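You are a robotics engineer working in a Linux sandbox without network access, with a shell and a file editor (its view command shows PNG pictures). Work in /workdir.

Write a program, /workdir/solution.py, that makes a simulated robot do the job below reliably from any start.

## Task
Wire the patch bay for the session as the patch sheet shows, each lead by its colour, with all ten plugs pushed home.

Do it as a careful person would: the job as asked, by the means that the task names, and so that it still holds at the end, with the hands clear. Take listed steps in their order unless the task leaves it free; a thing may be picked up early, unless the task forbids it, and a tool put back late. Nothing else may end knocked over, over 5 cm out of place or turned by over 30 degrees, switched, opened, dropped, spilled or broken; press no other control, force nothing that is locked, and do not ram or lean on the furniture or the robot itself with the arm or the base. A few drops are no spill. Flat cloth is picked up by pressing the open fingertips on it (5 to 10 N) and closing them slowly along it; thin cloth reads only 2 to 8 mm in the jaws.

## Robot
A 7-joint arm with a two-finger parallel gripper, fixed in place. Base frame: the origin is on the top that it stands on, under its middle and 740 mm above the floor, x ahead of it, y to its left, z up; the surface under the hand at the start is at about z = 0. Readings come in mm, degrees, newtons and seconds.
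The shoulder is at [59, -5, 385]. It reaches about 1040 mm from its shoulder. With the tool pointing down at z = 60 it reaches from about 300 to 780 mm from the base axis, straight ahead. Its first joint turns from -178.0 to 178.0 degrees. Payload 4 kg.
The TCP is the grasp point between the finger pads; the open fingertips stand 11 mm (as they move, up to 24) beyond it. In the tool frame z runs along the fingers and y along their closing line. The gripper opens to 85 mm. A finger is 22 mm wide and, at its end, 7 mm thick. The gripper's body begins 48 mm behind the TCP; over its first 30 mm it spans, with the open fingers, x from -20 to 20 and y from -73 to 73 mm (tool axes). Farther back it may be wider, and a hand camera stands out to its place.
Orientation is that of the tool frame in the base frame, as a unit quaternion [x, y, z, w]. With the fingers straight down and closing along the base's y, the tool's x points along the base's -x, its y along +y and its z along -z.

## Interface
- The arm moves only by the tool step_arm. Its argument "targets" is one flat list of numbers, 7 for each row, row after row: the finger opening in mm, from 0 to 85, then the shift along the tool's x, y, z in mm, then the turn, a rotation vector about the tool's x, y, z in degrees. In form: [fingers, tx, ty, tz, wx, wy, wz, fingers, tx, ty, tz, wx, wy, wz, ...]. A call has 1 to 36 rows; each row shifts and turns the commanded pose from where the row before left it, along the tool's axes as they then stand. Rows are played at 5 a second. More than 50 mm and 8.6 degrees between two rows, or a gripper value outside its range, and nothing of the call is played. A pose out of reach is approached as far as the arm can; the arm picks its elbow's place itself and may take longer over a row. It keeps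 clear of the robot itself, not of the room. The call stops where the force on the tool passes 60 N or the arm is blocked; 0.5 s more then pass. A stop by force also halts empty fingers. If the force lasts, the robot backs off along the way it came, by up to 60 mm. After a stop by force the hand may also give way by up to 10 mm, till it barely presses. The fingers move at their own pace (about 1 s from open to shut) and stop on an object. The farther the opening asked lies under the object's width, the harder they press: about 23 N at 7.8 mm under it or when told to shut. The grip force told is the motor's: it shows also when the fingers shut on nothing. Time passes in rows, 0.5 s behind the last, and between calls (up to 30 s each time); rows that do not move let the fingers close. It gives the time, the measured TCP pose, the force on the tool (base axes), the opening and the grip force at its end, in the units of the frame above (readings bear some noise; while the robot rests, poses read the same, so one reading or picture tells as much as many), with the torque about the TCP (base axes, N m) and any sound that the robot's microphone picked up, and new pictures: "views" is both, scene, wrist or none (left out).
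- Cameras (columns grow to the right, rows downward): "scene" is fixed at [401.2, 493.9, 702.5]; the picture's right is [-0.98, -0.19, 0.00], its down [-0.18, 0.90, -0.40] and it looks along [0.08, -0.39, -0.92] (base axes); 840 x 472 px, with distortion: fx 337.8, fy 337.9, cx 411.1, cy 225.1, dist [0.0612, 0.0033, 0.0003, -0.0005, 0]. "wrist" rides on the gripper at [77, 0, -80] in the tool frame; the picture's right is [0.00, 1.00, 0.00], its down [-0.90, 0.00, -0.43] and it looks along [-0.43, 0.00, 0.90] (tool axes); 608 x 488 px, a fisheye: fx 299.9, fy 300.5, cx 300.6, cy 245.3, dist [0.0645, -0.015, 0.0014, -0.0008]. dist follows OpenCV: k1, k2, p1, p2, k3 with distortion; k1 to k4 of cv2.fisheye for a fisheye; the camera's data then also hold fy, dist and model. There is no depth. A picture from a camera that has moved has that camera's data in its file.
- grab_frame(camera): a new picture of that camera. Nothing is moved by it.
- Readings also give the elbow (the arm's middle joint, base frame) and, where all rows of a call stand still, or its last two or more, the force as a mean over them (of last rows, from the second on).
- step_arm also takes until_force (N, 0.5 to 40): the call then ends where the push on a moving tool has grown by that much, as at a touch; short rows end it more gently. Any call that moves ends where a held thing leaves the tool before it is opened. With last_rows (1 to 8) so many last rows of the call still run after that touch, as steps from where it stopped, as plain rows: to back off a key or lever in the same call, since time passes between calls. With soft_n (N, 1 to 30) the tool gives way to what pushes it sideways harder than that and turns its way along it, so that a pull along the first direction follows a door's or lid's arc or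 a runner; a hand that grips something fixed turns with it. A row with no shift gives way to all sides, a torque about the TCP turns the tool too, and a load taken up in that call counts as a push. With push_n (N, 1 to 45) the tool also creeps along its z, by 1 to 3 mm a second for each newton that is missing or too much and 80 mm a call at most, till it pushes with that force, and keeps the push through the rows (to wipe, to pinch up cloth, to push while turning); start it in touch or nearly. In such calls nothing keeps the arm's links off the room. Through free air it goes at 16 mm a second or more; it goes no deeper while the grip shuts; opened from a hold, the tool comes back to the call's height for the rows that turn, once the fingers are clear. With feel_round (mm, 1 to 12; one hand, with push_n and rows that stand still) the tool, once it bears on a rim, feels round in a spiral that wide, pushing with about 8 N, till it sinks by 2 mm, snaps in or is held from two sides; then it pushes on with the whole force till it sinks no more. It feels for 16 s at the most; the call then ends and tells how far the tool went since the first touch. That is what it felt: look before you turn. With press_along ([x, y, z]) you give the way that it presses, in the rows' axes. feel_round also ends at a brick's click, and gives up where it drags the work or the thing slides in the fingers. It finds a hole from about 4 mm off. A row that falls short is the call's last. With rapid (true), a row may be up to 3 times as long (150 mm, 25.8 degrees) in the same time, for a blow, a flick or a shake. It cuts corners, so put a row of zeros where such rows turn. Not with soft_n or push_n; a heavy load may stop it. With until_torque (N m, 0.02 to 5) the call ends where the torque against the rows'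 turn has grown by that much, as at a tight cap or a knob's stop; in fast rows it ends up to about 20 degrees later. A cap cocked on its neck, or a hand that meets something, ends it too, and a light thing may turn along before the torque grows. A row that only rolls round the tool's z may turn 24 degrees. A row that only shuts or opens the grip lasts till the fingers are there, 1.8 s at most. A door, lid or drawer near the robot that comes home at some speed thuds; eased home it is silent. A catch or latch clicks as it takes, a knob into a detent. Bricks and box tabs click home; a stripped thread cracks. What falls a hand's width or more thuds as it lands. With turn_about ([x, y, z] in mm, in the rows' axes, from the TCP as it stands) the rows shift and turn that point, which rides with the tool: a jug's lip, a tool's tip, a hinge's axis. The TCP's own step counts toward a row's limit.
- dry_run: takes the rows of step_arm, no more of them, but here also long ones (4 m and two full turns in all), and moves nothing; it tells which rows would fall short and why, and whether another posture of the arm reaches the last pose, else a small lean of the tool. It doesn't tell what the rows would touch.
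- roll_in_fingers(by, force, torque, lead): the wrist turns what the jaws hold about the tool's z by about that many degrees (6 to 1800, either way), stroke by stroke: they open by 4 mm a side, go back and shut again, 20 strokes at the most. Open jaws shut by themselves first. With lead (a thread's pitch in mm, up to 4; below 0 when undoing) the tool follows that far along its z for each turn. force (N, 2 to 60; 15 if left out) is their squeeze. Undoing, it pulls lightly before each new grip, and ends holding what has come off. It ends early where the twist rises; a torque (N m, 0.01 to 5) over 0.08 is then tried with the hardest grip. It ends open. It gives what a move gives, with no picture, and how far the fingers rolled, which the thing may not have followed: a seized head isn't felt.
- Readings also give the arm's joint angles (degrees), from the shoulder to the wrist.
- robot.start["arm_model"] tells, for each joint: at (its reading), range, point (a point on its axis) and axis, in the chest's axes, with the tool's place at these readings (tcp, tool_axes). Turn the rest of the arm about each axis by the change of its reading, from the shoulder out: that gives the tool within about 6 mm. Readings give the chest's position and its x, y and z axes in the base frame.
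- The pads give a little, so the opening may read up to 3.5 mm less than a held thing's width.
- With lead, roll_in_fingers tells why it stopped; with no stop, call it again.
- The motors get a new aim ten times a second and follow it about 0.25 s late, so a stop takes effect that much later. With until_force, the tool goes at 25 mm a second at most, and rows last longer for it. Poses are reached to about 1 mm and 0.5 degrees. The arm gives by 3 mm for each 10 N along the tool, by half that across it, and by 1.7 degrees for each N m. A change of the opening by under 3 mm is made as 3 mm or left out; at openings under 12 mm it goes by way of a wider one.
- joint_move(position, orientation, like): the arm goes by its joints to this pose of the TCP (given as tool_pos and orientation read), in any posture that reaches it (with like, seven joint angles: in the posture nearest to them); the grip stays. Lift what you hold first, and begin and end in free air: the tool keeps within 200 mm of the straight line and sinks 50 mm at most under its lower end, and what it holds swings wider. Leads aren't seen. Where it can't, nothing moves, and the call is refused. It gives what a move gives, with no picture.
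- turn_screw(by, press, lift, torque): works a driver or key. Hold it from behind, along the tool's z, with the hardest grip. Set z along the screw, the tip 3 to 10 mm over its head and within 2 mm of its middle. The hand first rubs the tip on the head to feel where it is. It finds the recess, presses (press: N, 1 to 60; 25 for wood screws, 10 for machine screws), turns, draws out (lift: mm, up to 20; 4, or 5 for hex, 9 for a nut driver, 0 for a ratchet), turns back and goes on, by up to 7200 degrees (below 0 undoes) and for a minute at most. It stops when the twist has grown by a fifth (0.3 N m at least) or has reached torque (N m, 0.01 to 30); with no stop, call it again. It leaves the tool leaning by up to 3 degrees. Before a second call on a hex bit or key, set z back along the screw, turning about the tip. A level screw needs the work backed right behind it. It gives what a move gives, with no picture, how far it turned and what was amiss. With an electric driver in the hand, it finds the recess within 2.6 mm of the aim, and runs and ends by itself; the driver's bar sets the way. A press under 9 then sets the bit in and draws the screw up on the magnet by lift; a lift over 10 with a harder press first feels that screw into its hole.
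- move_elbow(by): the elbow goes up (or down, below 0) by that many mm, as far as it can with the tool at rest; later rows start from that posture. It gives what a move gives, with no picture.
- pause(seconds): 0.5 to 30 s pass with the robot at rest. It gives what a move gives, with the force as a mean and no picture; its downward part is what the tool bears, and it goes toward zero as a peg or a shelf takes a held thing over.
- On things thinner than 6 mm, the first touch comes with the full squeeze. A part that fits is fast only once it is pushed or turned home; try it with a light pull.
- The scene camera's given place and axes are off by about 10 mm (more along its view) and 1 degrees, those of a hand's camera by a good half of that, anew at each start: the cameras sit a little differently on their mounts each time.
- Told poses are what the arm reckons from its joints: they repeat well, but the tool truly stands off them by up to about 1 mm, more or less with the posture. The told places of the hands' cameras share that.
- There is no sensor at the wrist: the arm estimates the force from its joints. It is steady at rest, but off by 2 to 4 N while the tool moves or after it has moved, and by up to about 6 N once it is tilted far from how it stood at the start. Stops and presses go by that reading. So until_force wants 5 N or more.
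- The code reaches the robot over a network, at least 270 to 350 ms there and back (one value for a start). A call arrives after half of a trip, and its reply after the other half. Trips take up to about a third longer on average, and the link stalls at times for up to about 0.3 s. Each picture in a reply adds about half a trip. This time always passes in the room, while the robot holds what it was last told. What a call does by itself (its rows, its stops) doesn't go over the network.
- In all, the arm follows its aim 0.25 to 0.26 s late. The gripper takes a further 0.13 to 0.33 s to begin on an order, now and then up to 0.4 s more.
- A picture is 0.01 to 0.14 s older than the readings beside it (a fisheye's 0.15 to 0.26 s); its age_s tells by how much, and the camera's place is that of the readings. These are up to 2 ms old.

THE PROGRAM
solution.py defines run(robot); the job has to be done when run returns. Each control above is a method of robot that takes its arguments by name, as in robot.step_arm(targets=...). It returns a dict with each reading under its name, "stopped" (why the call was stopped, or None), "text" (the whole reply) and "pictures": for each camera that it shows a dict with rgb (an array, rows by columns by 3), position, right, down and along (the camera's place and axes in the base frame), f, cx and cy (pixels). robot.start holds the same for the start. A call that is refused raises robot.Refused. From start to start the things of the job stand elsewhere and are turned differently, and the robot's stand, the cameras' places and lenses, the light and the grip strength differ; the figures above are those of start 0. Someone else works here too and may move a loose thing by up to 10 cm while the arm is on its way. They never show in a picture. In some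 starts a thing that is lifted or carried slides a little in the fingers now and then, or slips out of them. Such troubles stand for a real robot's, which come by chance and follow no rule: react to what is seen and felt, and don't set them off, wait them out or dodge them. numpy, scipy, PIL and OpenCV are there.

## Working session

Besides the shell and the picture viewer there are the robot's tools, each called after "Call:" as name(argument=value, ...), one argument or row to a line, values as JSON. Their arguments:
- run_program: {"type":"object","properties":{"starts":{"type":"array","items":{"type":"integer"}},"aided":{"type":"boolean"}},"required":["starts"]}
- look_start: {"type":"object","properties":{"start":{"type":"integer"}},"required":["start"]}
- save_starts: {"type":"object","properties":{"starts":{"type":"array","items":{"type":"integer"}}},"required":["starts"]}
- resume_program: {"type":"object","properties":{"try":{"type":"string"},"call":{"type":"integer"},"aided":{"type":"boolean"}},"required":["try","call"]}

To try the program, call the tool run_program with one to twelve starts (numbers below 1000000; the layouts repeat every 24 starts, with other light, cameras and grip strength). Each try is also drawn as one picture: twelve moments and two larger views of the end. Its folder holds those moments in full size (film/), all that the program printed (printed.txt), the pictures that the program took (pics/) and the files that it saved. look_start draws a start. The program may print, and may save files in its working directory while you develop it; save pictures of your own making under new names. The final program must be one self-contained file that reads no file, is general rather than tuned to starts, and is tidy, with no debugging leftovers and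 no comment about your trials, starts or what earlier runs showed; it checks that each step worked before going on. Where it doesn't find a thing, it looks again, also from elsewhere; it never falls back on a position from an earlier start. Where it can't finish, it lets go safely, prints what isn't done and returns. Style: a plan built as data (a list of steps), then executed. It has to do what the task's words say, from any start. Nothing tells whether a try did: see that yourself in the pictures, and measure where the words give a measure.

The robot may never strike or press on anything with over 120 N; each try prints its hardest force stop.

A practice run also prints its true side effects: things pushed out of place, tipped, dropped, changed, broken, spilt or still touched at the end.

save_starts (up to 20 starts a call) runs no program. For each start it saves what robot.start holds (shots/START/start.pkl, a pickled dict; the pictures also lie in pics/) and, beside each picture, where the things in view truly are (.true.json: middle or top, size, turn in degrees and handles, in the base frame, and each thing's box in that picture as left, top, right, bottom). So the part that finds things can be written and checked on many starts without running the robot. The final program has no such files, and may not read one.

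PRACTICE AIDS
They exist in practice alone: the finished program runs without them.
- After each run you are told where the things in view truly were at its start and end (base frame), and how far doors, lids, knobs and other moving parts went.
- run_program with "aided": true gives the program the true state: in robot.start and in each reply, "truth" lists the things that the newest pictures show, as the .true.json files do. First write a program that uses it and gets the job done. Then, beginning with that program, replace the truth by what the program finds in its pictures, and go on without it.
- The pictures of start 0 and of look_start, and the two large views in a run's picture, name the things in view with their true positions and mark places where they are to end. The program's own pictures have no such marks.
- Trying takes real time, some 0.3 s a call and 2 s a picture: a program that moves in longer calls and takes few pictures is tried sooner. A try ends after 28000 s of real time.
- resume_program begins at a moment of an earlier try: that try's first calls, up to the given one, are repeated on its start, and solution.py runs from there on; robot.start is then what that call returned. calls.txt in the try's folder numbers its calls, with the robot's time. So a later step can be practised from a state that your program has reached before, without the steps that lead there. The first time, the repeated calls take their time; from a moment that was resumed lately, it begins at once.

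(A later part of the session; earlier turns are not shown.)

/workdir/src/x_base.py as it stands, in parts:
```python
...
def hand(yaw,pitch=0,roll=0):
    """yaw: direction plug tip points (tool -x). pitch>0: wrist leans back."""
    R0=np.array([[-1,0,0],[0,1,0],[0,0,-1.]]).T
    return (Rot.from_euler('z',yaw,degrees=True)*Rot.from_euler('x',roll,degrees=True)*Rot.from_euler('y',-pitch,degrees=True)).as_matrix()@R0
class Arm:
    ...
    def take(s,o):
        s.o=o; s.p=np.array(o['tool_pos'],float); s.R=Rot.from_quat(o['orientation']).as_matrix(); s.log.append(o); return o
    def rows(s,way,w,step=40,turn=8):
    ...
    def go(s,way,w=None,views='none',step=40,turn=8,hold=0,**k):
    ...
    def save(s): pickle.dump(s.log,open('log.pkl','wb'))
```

Call:
resume_program(
  try="005_start0",
  call=13,
  aided=true,
)

```text
start 0: the program ran to its end; ended at 55 s after 18 calls; force stops 0; side effects: yellow patch a is still touched; picture: runs/006_start0/film.png
truly, at the start (base frame, mm): red patch lead middle [849.0, 168.0, 3.0]; red plug middle [812.0, 49.0, 7.0], turned 153.0 degrees; red plug middle [775.0, 68.0, 7.0], turned 153.0 degrees; yellow patch lead middle [255.0, 387.0, 3.0]; yellow plug middle [304.0, 272.0, 7.0], turned -166.0 degrees; yellow plug middle [263.0, 262.0, 7.0], turned -166.0 degrees; blue patch lead middle [209.0, 173.0, 3.0]; blue plug middle [179.0, 52.0, 7.0], turned 156.0 degrees; blue plug middle [141.0, 69.0, 7.0], turned 156.0 degrees; green patch lead middle [892.0, 296.0, 4.0]; green plug middle [906.0, 172.0, 7.0], turned 177.0 degrees; green plug middle [867.0, 174.0, 8.0], turned 178.0 degrees; white patch lead middle [83.0, 395.0, 3.0]; white plug middle [127.0, 279.0, 7.0], turned -169.0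 degrees; white plug middle [86.0, 271.0, 7.0], turned -169.0 degrees; patch bay middle [537.0, 167.0, 46.0], turned 172.0 degrees
truly, at the end (base frame, mm): red patch lead middle [849.0, 168.0, 3.0]; red plug middle [812.0, 49.0, 7.0], turned 153.0 degrees; red plug middle [775.0, 68.0, 7.0], turned 153.0 degrees; yellow patch lead middle [658.0, 385.0, 12.0]; yellow plug middle [673.0, 233.0, 33.0], turned 172.0 degrees; yellow plug middle [505.0, 372.0, 7.0], turned 109.0 degrees; blue patch lead middle [209.0, 173.0, 3.0]; blue plug middle [179.0, 52.0, 7.0], turned 156.0 degrees; blue plug middle [141.0, 69.0, 7.0], turned 156.0 degrees; green patch lead middle [892.0, 296.0, 4.0]; green plug middle [906.0, 172.0, 7.0], turned 177.0 degrees; green plug middle [867.0, 174.0, 8.0], turned 178.0 degrees; white patch lead middle [83.0, 395.0, 3.0]; white plug middle [127.0, 279.0, 7.0], turned -169.0 degrees; white plug middle [86.0, 271.0, 7.0], turned -169.0 degrees; patch bay middle [537.0, 167.0, 46.0], turned 172.0 degrees
go [678.1 265.3  50.3] err [0.1 0.2 0.4] [0.  0.  0.2] F [0.2, 1.4, -1.0] w 13.6 22.5 t 30.7 [19.8, 72.4, -9.7, 47.6, 10.6, 60.7, 53.8]
-2 [-2.1  0.4  0.5] [ 0.   0.  -0.2] F [-0.7  0.1 -1.9] T [-0.01 -0.21  0.03] {}
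0 [ 0.1 -0.1  0.3] [ 0.   0.  -0.2] F [-0.8 -0.4 -1.1] T [ 0.04 -0.22 -0.02] {}
2 [ 2.1  0.2 -0.5] [-0.1  0.1 -0.3] F [-1.3 -1.3 -0.4] T [-0.05 -0.26 -0.06] {}
4 [ 3.8  0.2 -0.3] [-0.1  0.2 -0.3] F [-2.4 -2.1 -1.6] T [-0.01 -0.2  -0.05] {}
6 [6.1 0.  0. ] [-0.   0.2 -0.3] F [-1.9 -1.8 -2. ] T [ 0.07 -0.27 -0.08] {}
8 [ 7.4  0.1 -0.2] [-0.1  0.1 -0.3] F [-2.7 -2.5 -0.2] T [ 0.1  -0.29 -0.15] {}
10 [ 8.5 -0.   0.2] [-0.   0.2 -0.2] F [-4.  -1.3 -0.6] T [ 0.08 -0.27 -0.09] {}
12 [ 9.1 -0.3  0.3] [ 0.1  0.4 -0.1] F [-5.7 -0.8 -1.6] T [ 0.06 -0.21 -0.09] {}
14 [ 9.5 -0.4  0.6] [ 0.   0.6 -0.1] F [-7.9 -0.9 -2.3] T [ 0.09 -0.12 -0.07] {}
16 [ 9.9 -0.6  0.7] [0.1 0.8 0.1] F [-9.1  0.1 -3. ] T [ 0.12 -0.01 -0.04] {}
18 [13.2 -0.4  0.9] [-0.   0.5 -0.1] F [-9.3 -1.  -2.6] T [ 0.08 -0.31 -0.08] {}
20 [13.9 -0.6  0.7] [ 0.   0.6 -0. ] F [-9.7 -0.1 -3.2] T [ 0.09 -0.2   0.02] {}
22 [14.2 -0.7  0.8] [ 0.1  0.8 -0. ] F [-12.4   0.2  -4. ] T [ 0.09 -0.24 -0.01] {}
24 [14.2 -0.7  0.9] [0.2 0.9 0.1] F [-14.2   1.5  -3.6] T [ 0.14 -0.22  0.  ] {}
26 [14.3 -0.8  0.9] [0.2 1.1 0.2] F [-16.4   1.4  -3.9] T [ 0.12 -0.24  0.  ] {}
28 [14.4 -0.9  1. ] [0.3 1.1 0.3] F [-19.4   3.1  -5. ] T [ 0.14 -0.17  0.  ] {}
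    [('yellow plug', [673.0, 233.0, 33.0], 172.0, 88), ('yellow plug', [505.0, 372.0, 7.0], 109.0, 90), ('patch bay', [537.0, 167.0, 46.0], 172.0, 0)]
```

```bash
cd /workdir; head -32 runs/006*/printed.txt | cut -c1-260
```

```text
go [678.1 265.3  50.3] err [0.1 0.2 0.4] [0.  0.  0.2] F [0.2, 1.4, -1.0] w 13.6 22.5 t 30.7 [19.8, 72.4, -9.7, 47.6, 10.6, 60.7, 53.8]
-2 [-2.1  0.4  0.5] [ 0.   0.  -0.2] F [-0.7  0.1 -1.9] T [-0.01 -0.21  0.03] {}
0 [ 0.1 -0.1  0.3] [ 0.   0.  -0.2] F [-0.8 -0.4 -1.1] T [ 0.04 -0.22 -0.02] {}
2 [ 2.1  0.2 -0.5] [-0.1  0.1 -0.3] F [-1.3 -1.3 -0.4] T [-0.05 -0.26 -0.06] {}
4 [ 3.8  0.2 -0.3] [-0.1  0.2 -0.3] F [-2.4 -2.1 -1.6] T [-0.01 -0.2  -0.05] {}
6 [6.1 0.  0. ] [-0.   0.2 -0.3] F [-1.9 -1.8 -2. ] T [ 0.07 -0.27 -0.08] {}
8 [ 7.4  0.1 -0.2] [-0.1  0.1 -0.3] F [-2.7 -2.5 -0.2] T [ 0.1  -0.29 -0.15] {}
10 [ 8.5 -0.   0.2] [-0.   0.2 -0.2] F [-4.  -1.3 -0.6] T [ 0.08 -0.27 -0.09] {}
12 [ 9.1 -0.3  0.3] [ 0.1  0.4 -0.1] F [-5.7 -0.8 -1.6] T [ 0.06 -0.21 -0.09] {}
14 [ 9.5 -0.4  0.6] [ 0.   0.6 -0.1] F [-7.9 -0.9 -2.3] T [ 0.09 -0.12 -0.07] {}
16 [ 9.9 -0.6  0.7] [0.1 0.8 0.1] F [-9.1  0.1 -3. ] T [ 0.12 -0.01 -0.04] {}
18 [13.2 -0.4  0.9] [-0.   0.5 -0.1] F [-9.3 -1.  -2.6] T [ 0.08 -0.31 -0.08] {}
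20 [13.9 -0.6  0.7] [ 0.   0.6 -0. ] F [-9.7 -0.1 -3.2] T [ 0.09 -0.2   0.02] {}
22 [14.2 -0.7  0.8] [ 0.1  0.8 -0. ] F [-12.4   0.2  -4. ] T [ 0.09 -0.24 -0.01] {}
24 [14.2 -0.7  0.9] [0.2 0.9 0.1] F [-14.2   1.5  -3.6] T [ 0.14 -0.22  0.  ] {}
26 [14.3 -0.8  0.9] [0.2 1.1 0.2] F [-16.4   1.4  -3.9] T [ 0.12 -0.24  0.  ] {}
28 [14.4 -0.9  1. ] [0.3 1.1 0.3] F [-19.4   3.1  -5. ] T [ 0.14 -0.17  0.  ] {}
    [('yellow plug', [673.0, 233.0, 33.0], 172.0, 88), ('yellow plug', [505.0, 372.0, 7.0], 109.0, 90), ('patch bay', [537.0, 167.0, 46.0], 172.0, 0)]
```

```bash
cd /workdir; cat > src/x2.py <<'E'
def show(o,col):
    print('   ',[(t['name'],t['centre'],t.get('yaw'),t.get('tilt')) for t in o['truth'] if t['name'] in (col+' plug','patch bay')])
def run(robot):
    a=Arm(robot)
    c=np.array([537,167,0.]); yaw=172+90
    f=np.array([np.cos(np.radians(yaw)),np.sin(np.radians(yaw)),0]); l=np.array([-f[1],f[0],0]); z=np.array([0,0,1.])
    B=np.array([f,l,z])
    face=c-59*f
    s=face+126*l+33*z
    h=s-52*f+17.3*z
    o=a.go([(h-6*f,hand(yaw))],hold=2)
    def st(k,dl=0,dz=0,pi=0,ya=0,v='none'):
        Q=Rot.from_rotvec(pi*l+ya*z,degrees=True).as_matrix()
        P=h+k*f+dl*l+dz*z; piv=P+38*f-17*z
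        o=a.r.step_arm(targets=[float(x) for r in a.rows([(piv+Q@(P-piv),Q@hand(yaw))],0)+[[0]*7]*2 for x in r],views=v); a.take(o)
        print(k,dl,dz,pi,ya,(B@(a.p-h)).round(1),(B@Rot.from_matrix(a.R@hand(yaw).T).as_rotvec(degrees=True)).round(1),'F',(B@o['mean force']).round(1),'T',(B@o['wrist_torque']).round(2),{k:o[k] for k in o if k not in a.log[1]})
        if v!='none': show(o,'yellow')
    for k in (0,4,6): st(k)
    for dl,dz in ((2,0),(-2,0),(0,2),(0,-2)): st(6,dl,dz)
    for k in range(8,26,2): st(k,0,-.3,-(k-8)*.1)
    for dl,dz,pi,ya in ((0,-2,-1.6,0),(0,2,-1.6,0),(0,0,-3,0),(0,0,-5,0),(0,0,0,0),(2,0,-2,0),(-2,0,-2,0),(0,0,-2,2),(0,0,-2,-2)): st(24,dl,dz,pi,ya)
    st(24,0,0,-2,0,'wrist')
    for k in range(20,-8,-2): st(k,0,-.3,-max(0,k-14)*.15)
    a.save()
E
cat src/x_base.py src/x2.py > solution.py
```

```text
(no output)
```

Call:
resume_program(
  try="005_start0",
  call=13,
  aided=true,
)

```text
start 0: the program ran to its end; ended at 88 s after 41 calls; force stops 0; side effects: yellow patch a is still touched; picture: runs/007_start0/film.png
truly, at the start (base frame, mm): red patch lead middle [849.0, 168.0, 3.0]; red plug middle [812.0, 49.0, 7.0], turned 153.0 degrees; red plug middle [775.0, 68.0, 7.0], turned 153.0 degrees; yellow patch lead middle [255.0, 387.0, 3.0]; yellow plug middle [304.0, 272.0, 7.0], turned -166.0 degrees; yellow plug middle [263.0, 262.0, 7.0], turned -166.0 degrees; blue patch lead middle [209.0, 173.0, 3.0]; blue plug middle [179.0, 52.0, 7.0], turned 156.0 degrees; blue plug middle [141.0, 69.0, 7.0], turned 156.0 degrees; green patch lead middle [892.0, 296.0, 4.0]; green plug middle [906.0, 172.0, 7.0], turned 177.0 degrees; green plug middle [867.0, 174.0, 8.0], turned 178.0 degrees; white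 patch lead middle [83.0, 395.0, 3.0]; white plug middle [127.0, 279.0, 7.0], turned -169.0 degrees; white plug middle [86.0, 271.0, 7.0], turned -169.0 degrees; patch bay middle [537.0, 167.0, 46.0], turned 172.0 degrees
truly, at the end (base frame, mm): red patch lead middle [849.0, 168.0, 3.0]; red plug middle [812.0, 49.0, 7.0], turned 153.0 degrees; red plug middle [775.0, 68.0, 7.0], turned 153.0 degrees; yellow patch lead middle [657.0, 398.0, 12.0]; yellow plug middle [676.0, 253.0, 32.0], turned 172.0 degrees; yellow plug middle [505.0, 371.0, 7.0], turned 107.0 degrees; blue patch lead middle [209.0, 173.0, 3.0]; blue plug middle [179.0, 52.0, 7.0], turned 156.0 degrees; blue plug middle [141.0, 69.0, 7.0], turned 156.0 degrees; green patch lead middle [892.0, 296.0, 4.0]; green plug middle [906.0, 172.0, 7.0], turned 177.0 degrees; green plug middle [867.0, 174.0, 8.0], turned 178.0 degrees; white patch lead middle [83.0, 395.0, 3.0]; white plug middle [127.0, 279.0, 7.0], turned -169.0 degrees; white plug middle [86.0, 271.0, 7.0], turned -169.0 degrees; patch bay middle [537.0, 167.0, 46.0], turned 172.0 degrees
T [ 0.19 -0.04 -0.11] {}
24 0 -0.3 -1.6 0 [16.2 -0.7 -0.6] [ 0.4 -0.5  0.1] F [-10.7  -0.9  -3.8] T [ 0.19  0.02 -0.11] {}
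24 0 -2 -1.6 0 [16.2 -0.7 -0.7] [ 0.5 -0.7  0.1] F [-10.8  -1.5  -1.5] T [ 0.16 -0.09 -0.14] {}
24 0 2 -1.6 0 [16.6 -0.8 -0.1] [ 0.3 -0.4  0.3] F [-11.2   0.4  -5.9] T [ 0.15  0.15 -0.03] {}
24 0 0 -3 0 [16.1 -0.8 -1.5] [ 0.1 -2.2  0.1] F [-9.8 -0.8 -2.7] T [-0.    0.01 -0.09] {}
24 0 0 -5 0 [15.7 -0.6 -1.7] [-0.1 -3.9 -0.2] F [-9.  -0.6 -1.1] T [-0.02  0.08 -0.04] {}
24 0 0 0 0 [17.3 -0.6  0.6] [0.1 0.2 0.3] F [-9.4 -1.3 -3.4] T [ 0.13 -0.21  0.06] {}
24 2 0 -2 0 [16.8 -0.4 -0.6] [-0.2 -1.2 -0. ] F [-8.9 -3.4 -2.9] T [ 0.07 -0.06 -0.09] {}
24 -2 0 -2 0 [16.9 -0.8 -0.5] [ 0.2 -1.   0.5] F [-8.9  0.7 -4.5] T [0.26 0.12 0.14] {}
24 0 0 -2 2 [17.1 -1.6 -0.6] [ 0.2 -1.4  1.5] F [-9.2 -1.7 -2.8] T [ 0.16  0.02 -0.24] {}
24 0 0 -2 -2 [17.   0.5 -0.4] [-0.2 -1.3 -1.7] F [-8.3 -3.2 -3.6] T [ 0.32 -0.04  0.2 ] {}
24 0 0 -2 0 [17.4 -0.6 -0.3] [ 0.1 -1.1 -0. ] F [-7.8 -3.2 -3.8] T [0.33 0.01 0.03] {}
    [('yellow plug', [672.0, 230.0, 32.0], 172.0, 90), ('yellow plug', [505.0, 371.0, 7.0], 108.0, 90), ('patch bay', [537.0, 167.0, 46.0], 172.0, 0)]
20 0 -0.3 -0.8999999999999999 0 [17.5 -0.6 -0.1] [ 0.1 -0.9 -0. ] F [-4.1 -4.2 -2.6] T [ 0.31 -0.08  0.  ] {}
18 0 -0.3 -0.6 0 [17.5 -0.3 -0.2] [-0.2 -0.9 -0.2] F [-1.8 -5.  -2.1] T [ 0.24 -0.27 -0.07] {}
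16 0 -0.3 -0.3 0 [17.3 -0.  -0.1] [-0.3 -0.8 -0.5] F [ 0.4 -4.9 -1.9] T [ 0.25 -0.35 -0.05] {}
14 0 -0.3 0.0 0 [16.7  0.  -0.2] [-0.2 -0.7 -0.3] F [ 2.  -5.5 -0.9] T [ 0.14 -0.52 -0.16] {}
12 0 -0.3 0.0 0 [15.6  0.3  0. ] [-0.2 -0.7 -0.3] F [ 2.7 -4.9 -1.1] T [ 0.09 -0.5  -0.16] {}
10 0 -0.3 0.0 0 [13.2  0.1  0. ] [-0.1 -0.7 -0.3] F [ 1.6 -5.  -1. ] T [ 0.21 -0.46 -0.16] {}
8 0 -0.3 0.0 0 [11.6  0.1 -0.1] [-0.2 -0.6 -0.3] F [ 1.4 -5.4 -0.7] T [ 0.22 -0.4  -0.13] {}
6 0 -0.3 0.0 0 [ 6.  -0.1  0.3] [ 0.  -0.3 -0.1] F [-0.4 -3.6 -0.6] T [ 0.16 -0.29 -0.05] {}
4 0 -0.3 0.0 0 [3.2 0.1 0.5] [-0.1 -0.2 -0. ] F [-0.3 -2.8 -1.3] T [ 0.3  -0.21  0.  ] {}
2 0 -0.3 0.0 0 [0.8 0.2 0.1] [ 0.  -0.2 -0. ] F [-0.7 -2.5 -1.2] T [ 0.27 -0.2   0.05] {}
0 0 -0.3 0.0 0 [-0.4  0.   0.1] [ 0.  -0.2  0.1] F [-1.  -1.3 -1.2] T [ 0.23 -0.2   0.05] {}
-2 0 -0.3 0.0 0 [-2.7 -0.  -0.1] [ 0.  -0.2  0.1] F [-0.3 -0.7 -1.3] T [ 0.14 -0.12  0.01] {}
-4 0 -0.3 0.0 0 [-4.9  0.4 -0.2] [ 0.  -0.2  0.1] F [-0.5 -0.8 -1.4] T [ 0.07 -0.14 -0.08] {}
-6 0 -0.3 0.0 0 [-6.4  0.1 -0.1] [ 0.  -0.2  0.1] F [-0.6 -1.2 -1. ] T [ 0.22 -0.17 -0.1 ] {}
```

```bash
cd /workdir; head -27 runs/007*/printed.txt | cut -c1-260
```

```text
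go [678.1 265.3  50.3] err [0.1 0.2 0.4] [0.  0.  0.2] F [0.2, 1.4, -1.0] w 13.6 22.5 t 30.7 [19.8, 72.4, -9.7, 47.6, 10.6, 60.7, 53.8]
0 0 0 0 0 [0.1 0.2 0.3] [ 0.   0.  -0.2] F [-0.7 -0.2 -2.3] T [ 0.05 -0.17  0.04] {}
4 0 0 0 0 [ 3.6 -0.2 -0.2] [-0.1  0.1 -0.3] F [-1.1 -1.3 -2.2] T [ 0.03 -0.14 -0.06] {}
6 0 0 0 0 [ 5.5  0.  -0.2] [-0.1  0.2 -0.3] F [-2.1 -1.4 -2.9] T [-0.1  -0.07 -0.07] {}
6 2 0 0 0 [ 5.8  0.5 -0.4] [-0.4  0.1 -0.5] F [-1.6 -4.1 -1.6] T [-0.16 -0.08 -0.19] {}
6 -2 0 0 0 [ 6.4 -0.5 -0.2] [ 0.1  0.2 -0. ] F [-1.9  1.6 -4. ] T [-0.01 -0.09  0.02] {}
6 0 2 0 0 [ 6.5 -0.2 -0.2] [-0.2  0.2 -0.3] F [-0.6 -0.8 -4.7] T [-0.   -0.11 -0.13] {}
6 0 -2 0 0 [ 5.6 -0.1 -0.5] [ 0.   0.  -0.3] F [ 0.1 -2.8 -0.6] T [-0.01 -0.23 -0.17] {}
8 0 -0.3 0.0 0 [ 7.5  0.2 -0.2] [-0.1  0.1 -0.3] F [-2.1 -2.  -1.1] T [ 0.05 -0.14 -0.19] {}
10 0 -0.3 -0.2 0 [ 8.3 -0.2 -0.1] [-0.   0.3 -0.2] F [-3.9 -1.5 -2.1] T [ 0.06 -0.14 -0.11] {}
12 0 -0.3 -0.4 0 [ 9.1 -0.3 -0.1] [ 0.   0.  -0.1] F [-5.3 -1.1 -2.5] T [ 0.12 -0.06 -0.13] {}
14 0 -0.3 -0.6000000000000001 0 [ 9.5 -0.3 -0.1] [-0.   0.2 -0.1] F [-6.3 -1.4 -2.3] T [ 0.1  -0.05 -0.13] {}
16 0 -0.3 -0.8 0 [14.2 -0.1 -0.6] [-0.2 -0.7 -0.1] F [-4.9 -2.1 -3.7] T [ 0.16 -0.12 -0.16] {}
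18 0 -0.3 -1.0 0 [15.1 -0.3 -0.7] [-0.  -0.6 -0.1] F [-5.7 -2.1 -3.2] T [ 0.19 -0.18 -0.12] {}
20 0 -0.3 -1.2000000000000002 0 [15.5 -0.4 -0.6] [-0.1 -0.5 -0. ] F [-7.1 -1.9 -3.3] T [ 0.22 -0.11 -0.11] {}
22 0 -0.3 -1.4000000000000001 0 [15.8 -0.5 -0.8] [ 0.3 -0.9  0.1] F [-8.8 -1.7 -3.7] T [ 0.19 -0.04 -0.11] {}
24 0 -0.3 -1.6 0 [16.2 -0.7 -0.6] [ 0.4 -0.5  0.1] F [-10.7  -0.9  -3.8] T [ 0.19  0.02 -0.11] {}
24 0 -2 -1.6 0 [16.2 -0.7 -0.7] [ 0.5 -0.7  0.1] F [-10.8  -1.5  -1.5] T [ 0.16 -0.09 -0.14] {}
24 0 2 -1.6 0 [16.6 -0.8 -0.1] [ 0.3 -0.4  0.3] F [-11.2   0.4  -5.9] T [ 0.15  0.15 -0.03] {}
24 0 0 -3 0 [16.1 -0.8 -1.5] [ 0.1 -2.2  0.1] F [-9.8 -0.8 -2.7] T [-0.    0.01 -0.09] {}
24 0 0 -5 0 [15.7 -0.6 -1.7] [-0.1 -3.9 -0.2] F [-9.  -0.6 -1.1] T [-0.02  0.08 -0.04] {}
24 0 0 0 0 [17.3 -0.6  0.6] [0.1 0.2 0.3] F [-9.4 -1.3 -3.4] T [ 0.13 -0.21  0.06] {}
24 2 0 -2 0 [16.8 -0.4 -0.6] [-0.2 -1.2 -0. ] F [-8.9 -3.4 -2.9] T [ 0.07 -0.06 -0.09] {}
24 -2 0 -2 0 [16.9 -0.8 -0.5] [ 0.2 -1.   0.5] F [-8.9  0.7 -4.5] T [0.26 0.12 0.14] {}
24 0 0 -2 2 [17.1 -1.6 -0.6] [ 0.2 -1.4  1.5] F [-9.2 -1.7 -2.8] T [ 0.16  0.02 -0.24] {}
24 0 0 -2 -2 [17.   0.5 -0.4] [-0.2 -1.3 -1.7] F [-8.3 -3.2 -3.6] T [ 0.32 -0.04  0.2 ] {}
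24 0 0 -2 0 [17.4 -0.6 -0.3] [ 0.1 -1.1 -0. ] F [-7.8 -3.2 -3.8] T [0.33 0.01 0.03] {}
```

```bash
cd /workdir; python3 - <<'E'
s=open('src/x2.py').read()
s=s[:s.index("    for k in (0,4,6)")].replace("show(o,'yellow')\n","show(o,'yellow')\n        return B@o['mean force'],B@Rot.from_matrix(a.R@hand(yaw).T).as_rotvec(degrees=True)\n")
s+='''    dl=dz=pi=ya=0;k=0
    for i in range(40):
        F,r=st(k,round(dl,1),round(dz,1),round(pi,1),round(ya,1))
        if k>3:
            dl+=0.35*(F[1]+.3); dz+=0.4*(F[2]+1.2); pi-=.7*(r[1]+.4); ya-=.7*(r[2]+.1)
        if F[0]>-17: k+=2
    st(k,dl,dz,pi,ya,'wrist')
    a.go([],w=28,hold=4)
    o=a.go([(h+100*z-30*f,hand(yaw))],hold=2,views='both');show(o,'yellow')
    a.save()
'''
open('src/x2.py','w').write(s)
E
cat src/x_base.py src/x2.py > solution.py
```

```text
(no output)
```

Call:
resume_program(
  try="005_start0",
  call=13,
  aided=true,
)

```text
start 0: the program ran to its end; ended at 94 s after 44 calls; force stops 0; side effects: none; picture: runs/008_start0/film.png
truly, at the start (base frame, mm): red patch lead middle [849.0, 168.0, 3.0]; red plug middle [812.0, 49.0, 7.0], turned 153.0 degrees; red plug middle [775.0, 68.0, 7.0], turned 153.0 degrees; yellow patch lead middle [255.0, 387.0, 3.0]; yellow plug middle [304.0, 272.0, 7.0], turned -166.0 degrees; yellow plug middle [263.0, 262.0, 7.0], turned -166.0 degrees; blue patch lead middle [209.0, 173.0, 3.0]; blue plug middle [179.0, 52.0, 7.0], turned 156.0 degrees; blue plug middle [141.0, 69.0, 7.0], turned 156.0 degrees; green patch lead middle [892.0, 296.0, 4.0]; green plug middle [906.0, 172.0, 7.0], turned 177.0 degrees; green plug middle [867.0, 174.0, 8.0], turned 178.0 degrees; white patch lead middle [83.0, 395.0, 3.0]; white plug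 middle [127.0, 279.0, 7.0], turned -169.0 degrees; white plug middle [86.0, 271.0, 7.0], turned -169.0 degrees; patch bay middle [537.0, 167.0, 46.0], turned 172.0 degrees
truly, at the end (base frame, mm): red patch lead middle [849.0, 168.0, 3.0]; red plug middle [812.0, 49.0, 7.0], turned 153.0 degrees; red plug middle [775.0, 68.0, 7.0], turned 153.0 degrees; yellow patch lead middle [659.0, 373.0, 11.0]; yellow plug middle [671.0, 219.0, 32.0], turned 172.0 degrees; yellow plug middle [505.0, 371.0, 7.0], turned 105.0 degrees; blue patch lead middle [209.0, 173.0, 3.0]; blue plug middle [179.0, 52.0, 7.0], turned 156.0 degrees; blue plug middle [141.0, 69.0, 7.0], turned 156.0 degrees; green patch lead middle [892.0, 296.0, 4.0]; green plug middle [906.0, 172.0, 7.0], turned 177.0 degrees; green plug middle [867.0, 174.0, 8.0], turned 178.0 degrees; white patch lead middle [83.0, 395.0, 3.0]; white plug middle [127.0, 279.0, 7.0], turned -169.0 degrees; white plug middle [86.0, 271.0, 7.0], turned -169.0 degrees; patch bay middle [537.0, 167.0, 46.0], turned 172.0 degrees
-0.4 [28.1 -0.5 -0.5] [ 0.1 -0.1  0.1] F [-18.    0.7  -1.4] T [ 0.08 -0.12 -0.02] {}
42 1.6 -2.8 -1.5 -0.6 [28.  -0.3 -0.7] [ 0.1 -0.4 -0.3] F [-16.8  -1.3  -1.1] T [0.11 0.01 0.02] {}
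44 1.3 -2.8 -1.5 -0.5 [28.1 -0.4 -0.6] [ 0.2 -0.2 -0.2] F [-19.4  -0.1  -2. ] T [ 0.12 -0.    0.04] {}
44 1.3 -3.1 -1.7 -0.4 [28.1 -0.4 -0.6] [ 0.2 -0.2 -0.2] F [-19.5  -0.2  -2.1] T [0.06 0.06 0.04] {}
44 1.4 -3.5 -1.9 -0.4 [28.1 -0.3 -0.7] [ 0.  -0.3 -0.2] F [-18.9  -1.3  -0.7] T [0.17 0.15 0.  ] {}
44 1.0 -3.3 -1.9 -0.3 [28.  -0.6 -0.8] [ 0.3 -0.5  0.1] F [-18.5   0.2  -1.5] T [ 0.13  0.26 -0.07] {}
44 1.2 -3.4 -1.8 -0.5 [28.  -0.6 -0.8] [ 0.3 -0.5  0.1] F [-18.4   0.2  -1.5] T [ 0.14  0.23 -0.06] {}
44 1.4 -3.5 -1.7 -0.6 [28.1 -0.5 -0.7] [ 0.3 -0.3 -0.2] F [-18.8  -0.8  -1.2] T [0.1  0.18 0.05] {}
44 1.2 -3.5 -1.8 -0.6 [28.2 -0.4 -0.7] [ 0.3 -0.3 -0.2] F [-18.8  -0.8  -1.2] T [0.12 0.15 0.04] {}
44 1.0 -3.5 -1.8 -0.5 [28.2 -0.4 -0.7] [ 0.3 -0.3 -0.2] F [-18.7  -0.8  -1.2] T [0.1  0.1  0.02] {}
44 0.9 -3.5 -1.9 -0.4 [28.1 -0.4 -0.8] [ 0.3 -0.5 -0.2] F [-18.2   0.6  -2.1] T [0.16 0.31 0.08] {}
44 1.2 -3.9 -1.8 -0.4 [28.1 -0.4 -0.8] [ 0.4 -0.5 -0.1] F [-18.2   0.6  -2. ] T [0.12 0.29 0.1 ] {}
44 1.4 -4.2 -1.8 -0.4 [28.1 -0.4 -0.8] [ 0.1 -0.6 -0.2] F [-17.4  -1.1  -1. ] T [0.12 0.26 0.06] {}
44 1.2 -4.1 -1.7 -0.3 [28.2 -0.6 -0.7] [ 0.3 -0.3  0.1] F [-18.6   0.7  -0.8] T [ 0.11  0.12 -0.02] {}
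44 1.5 -4.0 -1.7 -0.5 [28.2 -0.6 -0.7] [ 0.2 -0.5  0.1] F [-17.9  -0.7  -0.2] T [ 0.07  0.12 -0.03] {}
44 1.4 -3.6 -1.7 -0.6 [28.3 -0.4 -0.7] [ 0.3 -0.3 -0.2] F [-17.8  -0.1  -0.3] T [0.04 0.08 0.05] {}
44 1.4 -3.2 -1.7 -0.6 [28.3 -0.4 -0.6] [ 0.3 -0.2 -0.2] F [-18.1   0.4  -1.9] T [0.08 0.11 0.04] {}
44 1.7 -3.5 -1.9 -0.5 [28.2 -0.4 -0.8] [ 0.  -0.5 -0.2] F [-17.1  -0.7  -0.1] T [0.03 0.29 0.03] {}
44 1.5 -3.1 -1.8 -0.4 [28.3 -0.4 -0.8] [ 0.  -0.5 -0.2] F [-17.4  -0.   -1.4] T [0.06 0.3  0.02] {}
44 1.6331849937685161 -3.124000000000001 -1.743506994152633 -0.3802143943657027 [28.3 -0.4 -0.8] [ 0.  -0.5 -0.2] F [-17.3  -0.1  -1.3] T [0.05 0.33 0.01] {}
    [('yellow plug', [671.0, 219.0, 32.0], 172.0, 90), ('yellow plug', [505.0, 371.0, 7.0], 105.0, 90), ('patch bay', [537.0, 167.0, 46.0], 172.0, 0)]
go [681.4 289.1 150.3] err [-0.3  0.5 -0.1] [0.  0.  0.3] F [-1.4, 1.8, -1.2] w 28.3 0.1 t 93.4 [21.8, 66.8, -10.3, 40.9, 9.9, 72.8, 52.8]
    [('yellow plug', [671.0, 219.0, 32.0], 172.0, 90), ('yellow plug', [505.0, 371.0, 7.0], 105.0, 90), ('patch bay', [537.0, 167.0, 46.0], 172.0, 0)]
```

```bash
cd /workdir; head -30 runs/008*/printed.txt | cut -c1-260
```

```text
go [678.1 265.3  50.3] err [0.1 0.2 0.4] [0.  0.  0.2] F [0.2, 1.4, -1.0] w 13.6 22.5 t 30.7 [19.8, 72.4, -9.7, 47.6, 10.6, 60.7, 53.8]
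0 0 0 0 0 [0.1 0.2 0.3] [ 0.   0.  -0.2] F [-0.7 -0.2 -2.3] T [ 0.05 -0.17  0.04] {}
2 0 0 0 0 [ 1.5 -0.2 -0.2] [-0.1  0.2 -0.3] F [-1.4 -1.5 -2.5] T [ 0.07 -0.18 -0.04] {}
4 0 0 0 0 [3.5 0.1 0.2] [-0.1  0.2 -0.3] F [-2.6 -1.7 -2.7] T [-0.02 -0.23 -0.03] {}
6 -0.5 -0.6 -0.4 0.1 [ 5.6 -0.2 -0.4] [ 0.  -0.2  0.1] F [-2.4 -1.3 -1.7] T [-0.09 -0.29 -0.04] {}
8 -0.8 -0.8 -0.6 -0.0 [ 7.4 -0.7 -0.8] [ 0.2 -0.6  0.1] F [-3.1 -0.4 -1.9] T [-0.01 -0.3  -0.06] {}
10 -0.9 -1.1 -0.4 -0.2 [ 8.2 -0.6 -0.7] [ 0.3 -0.3 -0.2] F [-4.8  0.5 -3. ] T [ 0.11 -0.31  0.03] {}
12 -0.6 -1.8 -0.5 -0.1 [ 8.8 -0.4 -0.5] [-0.1 -0.2 -0.1] F [-5.3 -0.1 -1.8] T [ 0.03 -0.3  -0.01] {}
14 -0.5 -2.0 -0.6 -0.1 [ 9.7 -0.5 -0.3] [-0.1 -0.2 -0.1] F [-6.7  0.2 -1. ] T [-0.02 -0.23 -0.05] {}
16 -0.4 -2.0 -0.7 -0.1 [13.7 -0.5 -0.9] [ 0.2 -0.6 -0. ] F [-4.5 -1.1 -1.4] T [ 0.22 -0.2   0.07] {}
18 -0.7 -2.0 -0.6 -0.2 [15.1 -0.7 -0.8] [ 0.2 -0.6 -0. ] F [-5.  -1.1 -1.5] T [ 0.16 -0.15 -0.02] {}
20 -1.0 -2.1 -0.4 -0.2 [15.6 -0.5 -0.5] [ 0.1 -0.2 -0.1] F [-7.1  1.1 -2.5] T [ 0.16 -0.2   0.11] {}
22 -0.5 -2.6 -0.5 -0.2 [15.9 -0.4 -0.5] [ 0.  -0.2 -0.1] F [-8.8  0.2 -1.4] T [ 0.13 -0.2   0.05] {}
24 -0.3 -2.7 -0.7 -0.2 [16.2 -0.5 -0.5] [ 0.  -0.2 -0.2] F [-9.9 -0.5 -0.6] T [ 0.14 -0.26  0.02] {}
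26 -0.4 -2.5 -0.8 -0.1 [16.9 -1.2 -0.4] [ 0.2 -0.2  0.3] F [-11.8   0.4  -1.1] T [ 0.07 -0.14  0.02] {}
28 -0.1 -2.4 -1.0 -0.4 [17.3 -0.8 -0.3] [ 0.4 -0.1 -0.1] F [-13.4   1.7  -2.2] T [0.09 0.01 0.1 ] {}
30 0.6 -2.8 -1.3 -0.4 [17.5 -0.5 -0.6] [ 0.3 -0.1 -0.2] F [-14.3   0.5  -0.8] T [ 0.07 -0.02  0.04] {}
32 0.8 -2.7 -1.4 -0.4 [18.  -0.5 -0.4] [ 0.2  0.1 -0.2] F [-16.1   0.   -0.8] T [0.05 0.02 0.02] {}
34 1.0 -2.5 -1.8 -0.3 [25.7 -0.3 -1. ] [ 0.1 -1.  -0.4] F [-10.4  -2.1   0.4] T [ 0.21 -0.13  0.  ] {}
36 0.3 -1.9 -1.4 -0.1 [27.8 -0.6 -0.9] [ 0.1 -0.8  0.1] F [-11.1  -0.6  -0.6] T [ 0.12 -0.13 -0.02] {'heard': 'snap'}
38 0.2 -1.7 -1.1 -0.2 [28.  -0.4 -0.6] [ 0.  -0.3 -0. ] F [-13.6   0.7  -2.6] T [ 0.1  -0.08  0.02] {}
40 0.6 -2.2 -1.2 -0.3 [28.  -0.5 -0.5] [ 0.1 -0.2  0.1] F [-16.2   1.7  -2.4] T [ 0.09 -0.08  0.  ] {}
42 1.3 -2.7 -1.3 -0.4 [28.1 -0.5 -0.5] [ 0.1 -0.1  0.1] F [-18.    0.7  -1.4] T [ 0.08 -0.12 -0.02] {}
42 1.6 -2.8 -1.5 -0.6 [28.  -0.3 -0.7] [ 0.1 -0.4 -0.3] F [-16.8  -1.3  -1.1] T [0.11 0.01 0.02] {}
44 1.3 -2.8 -1.5 -0.5 [28.1 -0.4 -0.6] [ 0.2 -0.2 -0.2] F [-19.4  -0.1  -2. ] T [ 0.12 -0.    0.04] {}
44 1.3 -3.1 -1.7 -0.4 [28.1 -0.4 -0.6] [ 0.2 -0.2 -0.2] F [-19.5  -0.2  -2.1] T [0.06 0.06 0.04] {}
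44 1.4 -3.5 -1.9 -0.4 [28.1 -0.3 -0.7] [ 0.  -0.3 -0.2] F [-18.9  -1.3  -0.7] T [0.17 0.15 0.  ] {}
44 1.0 -3.3 -1.9 -0.3 [28.  -0.6 -0.8] [ 0.3 -0.5  0.1] F [-18.5   0.2  -1.5] T [ 0.13  0.26 -0.07] {}
44 1.2 -3.4 -1.8 -0.5 [28.  -0.6 -0.8] [ 0.3 -0.5  0.1] F [-18.4   0.2  -1.5] T [ 0.14  0.23 -0.06] {}
44 1.4 -3.5 -1.7 -0.6 [28.1 -0.5 -0.7] [ 0.3 -0.3 -0.2] F [-18.8  -0.8  -1.2] T [0.1  0.18 0.05] {}
```

```bash
cd /workdir; cat > src/x2.py <<'E'
def show(o,col):
    print('   ',[(t['name'],t['centre'],t.get('yaw'),t.get('tilt')) for t in o['truth'] if t['name'] in (col+' plug','patch bay')])
def run(robot):
    a=Arm(robot)
    c=np.array([537,167,0.]); yaw=172+90
    f=np.array([np.cos(np.radians(yaw)),np.sin(np.radians(yaw)),0]); l=np.array([-f[1],f[0],0]); z=np.array([0,0,1.])
    B=np.array([f,l,z])
    face=c-60*f
    s=face+125.5*l+32.5*z
    h=s-53*f+17.3*z
    o=a.go([(h-6*f,hand(yaw))],hold=2)
    def pose(k,dl=0,dz=0,pi=0,ya=0,ro=0):
        Q=Rot.from_rotvec(pi*l+ya*z,degrees=True).as_matrix()@Rot.from_rotvec(ro*f,degrees=True).as_matrix()
        P=h+k*f+dl*l+dz*z; piv=P+38*f-17.3*z
        return piv+Q@(P-piv),Q@hand(yaw)
    def rep(tag,o):
        print(tag,(B@(a.p-h)).round(1),(B@Rot.from_matrix(a.R@hand(yaw).T).as_rotvec(degrees=True)).round(1),'F',(B@o.get('mean force',o['wrist_force'])).round(1),{k:o[k] for k in o if k not in a.log[1]},o['stopped'] or '',o['clock'])
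        if o['pictures']: show(o,'yellow')
        return B@o.get('mean force',o['wrist_force'])
    def st(ps,v='none',step=40,**kw):
        o=a.r.step_arm(targets=[float(x) for r in a.rows([pose(*p) for p in ps],0,step)+[[0]*7]*2 for x in r],views=v,**kw); a.take(o)
        return rep(np.round(ps[-1],1),o)
    def ff(k,F,ro=0): return (k,.08*F,-.15*F,-.09*F,-.02*F,ro)
    print('TWIST'); st([(6,)],step=2); F=0
    for k in range(10,44,2):
        F=-st([ff(k,F),ff(k,F,6),ff(k,F,6),ff(k,F,0),ff(k,F,-6),ff(k,F,-6),ff(k,F)])[0]
        if 'heard' in a.o: break
    print('OUT')
    for k in range(30,-2,-4): st([(k,)])
    st([(-6,)],'wrist')
    print('FAST'); st([(6,)],step=2)
    st([ff(20,6),ff(40,15)],'wrist',step=8)
    st([(28,),(-6,)],step=4)
    print('BUILTIN'); st([(6,)],step=2)
    o=a.take(a.r.step_arm(targets=[0]*7*15,views='wrist',push_n=18,press_along=[-1,0,0],soft_n=1)); rep('push',o)
    o=a.take(a.r.step_arm(targets=[0]*7*3)); rep('rest',o)
    a.save()
E
cat src/x_base.py src/x2.py > solution.py
```

```text
(no output)
```

Call:
resume_program(
  try="005_start0",
  call=13,
  aided=true,
)

```text
start 0: the program ran to its end; ended at 97 s after 30 calls; force stops 0; side effects: yellow patch a is still touched; picture: runs/009_start0/film.png
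truly, at the start (base frame, mm): red patch lead middle [849.0, 168.0, 3.0]; red plug middle [812.0, 49.0, 7.0], turned 153.0 degrees; red plug middle [775.0, 68.0, 7.0], turned 153.0 degrees; yellow patch lead middle [255.0, 387.0, 3.0]; yellow plug middle [304.0, 272.0, 7.0], turned -166.0 degrees; yellow plug middle [263.0, 262.0, 7.0], turned -166.0 degrees; blue patch lead middle [209.0, 173.0, 3.0]; blue plug middle [179.0, 52.0, 7.0], turned 156.0 degrees; blue plug middle [141.0, 69.0, 7.0], turned 156.0 degrees; green patch lead middle [892.0, 296.0, 4.0]; green plug middle [906.0, 172.0, 7.0], turned 177.0 degrees; green plug middle [867.0, 174.0, 8.0], turned 178.0 degrees; white patch lead middle [83.0, 395.0, 3.0]; white plug middle [127.0, 279.0, 7.0], turned -169.0 degrees; white plug middle [86.0, 271.0, 7.0], turned -169.0 degrees; patch bay middle [537.0, 167.0, 46.0], turned 172.0 degrees
truly, at the end (base frame, mm): red patch lead middle [849.0, 168.0, 3.0]; red plug middle [812.0, 49.0, 7.0], turned 153.0 degrees; yellow patch lead middle [660.0, 383.0, 13.0]; yellow plug middle [672.0, 231.0, 33.0], turned 172.0 degrees; yellow plug middle [510.0, 369.0, 7.0], turned 111.0 degrees; blue patch lead middle [209.0, 173.0, 3.0]; blue plug middle [179.0, 52.0, 7.0], turned 156.0 degrees; blue plug middle [141.0, 69.0, 7.0], turned 156.0 degrees; green patch lead middle [892.0, 296.0, 4.0]; green plug middle [906.0, 172.0, 7.0], turned 177.0 degrees; green plug middle [867.0, 174.0, 8.0], turned 178.0 degrees; white patch lead middle [83.0, 395.0, 3.0]; white plug middle [127.0, 279.0, 7.0], turned -169.0 degrees; white plug middle [86.0, 271.0, 7.0], turned -169.0 degrees; patch bay middle [537.0, 167.0, 46.0], turned 172.0 degrees; patch sheet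 middle [467.0, -75.0, 133.0], turned 168.0 degrees
6.   0.5 -0.8 -0.5 -0.1  0. ] [16.   0.5 -1.6] [-0.2 -0.7 -0.5] F [-1.1 -4.2 -2.3] {}  44.0
[18.   0.1 -0.2 -0.1 -0.   0. ] [17.1  0.1 -0.7] [ 0.2  0.  -0.2] F [-3.8 -2.5 -1.4] {}  46.6
[20.   0.3 -0.6 -0.3 -0.1  0. ] [17.7  0.2 -0.9] [ 0.  -0.3 -0.2] F [-5.4 -0.7 -2.3] {}  49.3
[22.   0.4 -0.8 -0.5 -0.1  0. ] [18.3  0.  -0.7] [ 0.2 -0.5 -0.1] F [-5.4 -2.9 -1.6] {}  52.0
[24.   0.4 -0.8 -0.5 -0.1  0. ] [18.8  0.2 -0.6] [ 0.2 -0.2 -0.2] F [-8.  -1.  -1.4] {}  54.6
[26.   0.6 -1.2 -0.7 -0.2  0. ] [19.6  0.4 -0.5] [-0.1 -0.2 -0.2] F [-10.7  -2.2  -2.1] {}  57.3
[28.   0.9 -1.6 -1.  -0.2  0. ] [20.6  0.2 -0.5] [ 0.  -0.6 -0.3] F [-11.2  -1.6   0.2] {}  60.0
[30.   0.9 -1.7 -1.  -0.2  0. ] [24.4  0.2 -0.7] [-0.2 -0.6 -0.2] F [-8.2 -2.8  0.9] {}  62.6
[32.   0.7 -1.2 -0.7 -0.2  0. ] [27.4  0.3 -0.5] [ 0.1 -0.2 -0.2] F [-7.5 -2.5 -1.7] {}  65.3
[34.   0.6 -1.1 -0.7 -0.1  0. ] [29.7  0.1 -0.4] [ 0.1 -0.2 -0.2] F [-5.  -2.4 -1. ] {'heard': 'snap'}  67.9
OUT
[30] [29.7  0.1 -0.4] [ 0.1 -0.2 -0.2] F [-1.3 -1.6 -1.6] {}  69.3
[26] [29.6  0.2 -0.6] [-0.  -0.6 -0.3] F [ 3.9 -1.4 -0.7] {}  70.7
[22] [29.5  0.4 -0.8] [-0.2 -0.9 -0.5] F [ 8.7 -2.9 -0. ] {}  72.1
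[18] [29.4  0.9 -1. ] [-0.4 -1.3 -0.8] F [13.2 -5.5  2. ] {}  73.5
[14] [29.2  1.  -1.2] [-0.5 -1.6 -0.8] F [18.  -6.7  3.6] {}  74.9
[10] [28.9  0.7 -1.6] [-0.5 -2.1 -0.9] F [23.3 -8.6  5.3] {}  76.3
[6] [ 8.5  0.4 -0.6] [ 0.  -0.5 -0.2] F [17.4 -6.4  3. ] {'heard': 'pop'}  77.8
[2] [ 2.2 -0.1 -0.4] [ 0.1 -0.2 -0.2] F [-2.1 -2.  -1.7] {}  79.2
[-6] [-6.2  0.  -0.3] [ 0.  -0.3 -0.1] F [-1.1 -2.6 -2. ] {}  80.6
    [('yellow plug', [676.0, 255.0, 32.0], 172.0, 90), ('yellow plug', [507.0, 371.0, 7.0], 107.0, 90), ('patch bay', [537.0, 167.0, 46.0], 172.0, 0)]
FAST
[6] [5.8 0.  0.1] [ 0.1 -0.2 -0.1] F [-2.2  0.9 -0.5] {}  83.2
[40.   1.2 -2.2 -1.3 -0.3  0. ] [29.9  0.1 -0.8] [ 0.2 -0.6 -0. ] F [-11.7  -1.8   0.3] {'heard': 'snap'}  85.4
    [('yellow plug', [671.0, 219.0, 32.0], 172.0, 90), ('yellow plug', [507.0, 370.0, 7.0], 106.0, 90), ('patch bay', [537.0, 167.0, 46.0], 172.0, 0)]
[-6] [-6.9 -0.2 -0.2] [-0.1 -0.1 -0.1] F [-1.7 -1.2 -2. ] {'heard': 'pop'}  89.4
BUILTIN
[6] [ 5.9  0.  -1. ] [-0.1 -0.1 -0.1] F [-2.8 -1.  -1.1] {}  91.8
push [19.  -0.8  0.8] [1.  2.5 0.4] F [-13.5  -1.1  -1.8] {}  95.6
    [('yellow plug', [672.0, 231.0, 33.0], 172.0, 89), ('yellow plug', [510.0, 369.0, 7.0], 111.0, 90), ('patch bay', [537.0, 167.0, 46.0], 172.0, 0)]
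rest [19.  -0.8  0.8] [1.  2.5 0.4] F [-18.2  -1.9  -0.8] {}  97.2
```

```bash
cd /workdir; head -22 runs/009*/printed.txt | cut -c1-260
```

```text
go [677.8 267.4  49.8] err [ 0.1  0.6 -0.1] [0.  0.2 0.2] F [0.1, 1.6, -0.3] w 13.6 22.5 t 30.7 [20.0, 72.5, -9.7, 47.5, 10.6, 60.6, 53.6]
TWIST
[6] [ 5.8 -0.1 -0.5] [-0.   0.2 -0.2] F [-0.9  0.1 -2.4] {}  33.1
[10.  0. -0. -0. -0.  0.] [ 9.7  0.  -0.7] [-0.1 -0.1 -0.1] F [-1.9  0.4 -3.2] {}  35.8
[12.   0.2 -0.3 -0.2 -0.   0. ] [10.8  0.3 -0.6] [ 0.  -0.2 -0.4] F [-4.8 -1.9 -1.6] {}  38.4
[14.   0.4 -0.7 -0.4 -0.1  0. ] [11.5  0.3 -1.2] [-0.1 -0.4 -0.2] F [-5.6  0.6 -1. ] {}  41.1
[16.   0.5 -0.8 -0.5 -0.1  0. ] [16.   0.5 -1.6] [-0.2 -0.7 -0.5] F [-1.1 -4.2 -2.3] {}  44.0
[18.   0.1 -0.2 -0.1 -0.   0. ] [17.1  0.1 -0.7] [ 0.2  0.  -0.2] F [-3.8 -2.5 -1.4] {}  46.6
[20.   0.3 -0.6 -0.3 -0.1  0. ] [17.7  0.2 -0.9] [ 0.  -0.3 -0.2] F [-5.4 -0.7 -2.3] {}  49.3
[22.   0.4 -0.8 -0.5 -0.1  0. ] [18.3  0.  -0.7] [ 0.2 -0.5 -0.1] F [-5.4 -2.9 -1.6] {}  52.0
[24.   0.4 -0.8 -0.5 -0.1  0. ] [18.8  0.2 -0.6] [ 0.2 -0.2 -0.2] F [-8.  -1.  -1.4] {}  54.6
[26.   0.6 -1.2 -0.7 -0.2  0. ] [19.6  0.4 -0.5] [-0.1 -0.2 -0.2] F [-10.7  -2.2  -2.1] {}  57.3
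[28.   0.9 -1.6 -1.  -0.2  0. ] [20.6  0.2 -0.5] [ 0.  -0.6 -0.3] F [-11.2  -1.6   0.2] {}  60.0
[30.   0.9 -1.7 -1.  -0.2  0. ] [24.4  0.2 -0.7] [-0.2 -0.6 -0.2] F [-8.2 -2.8  0.9] {}  62.6
[32.   0.7 -1.2 -0.7 -0.2  0. ] [27.4  0.3 -0.5] [ 0.1 -0.2 -0.2] F [-7.5 -2.5 -1.7] {}  65.3
[34.   0.6 -1.1 -0.7 -0.1  0. ] [29.7  0.1 -0.4] [ 0.1 -0.2 -0.2] F [-5.  -2.4 -1. ] {'heard': 'snap'}  67.9
OUT
[30] [29.7  0.1 -0.4] [ 0.1 -0.2 -0.2] F [-1.3 -1.6 -1.6] {}  69.3
[26] [29.6  0.2 -0.6] [-0.  -0.6 -0.3] F [ 3.9 -1.4 -0.7] {}  70.7
[22] [29.5  0.4 -0.8] [-0.2 -0.9 -0.5] F [ 8.7 -2.9 -0. ] {}  72.1
[18] [29.4  0.9 -1. ] [-0.4 -1.3 -0.8] F [13.2 -5.5  2. ] {}  73.5
[14] [29.2  1.  -1.2] [-0.5 -1.6 -0.8] F [18.  -6.7  3.6] {}  74.9
```

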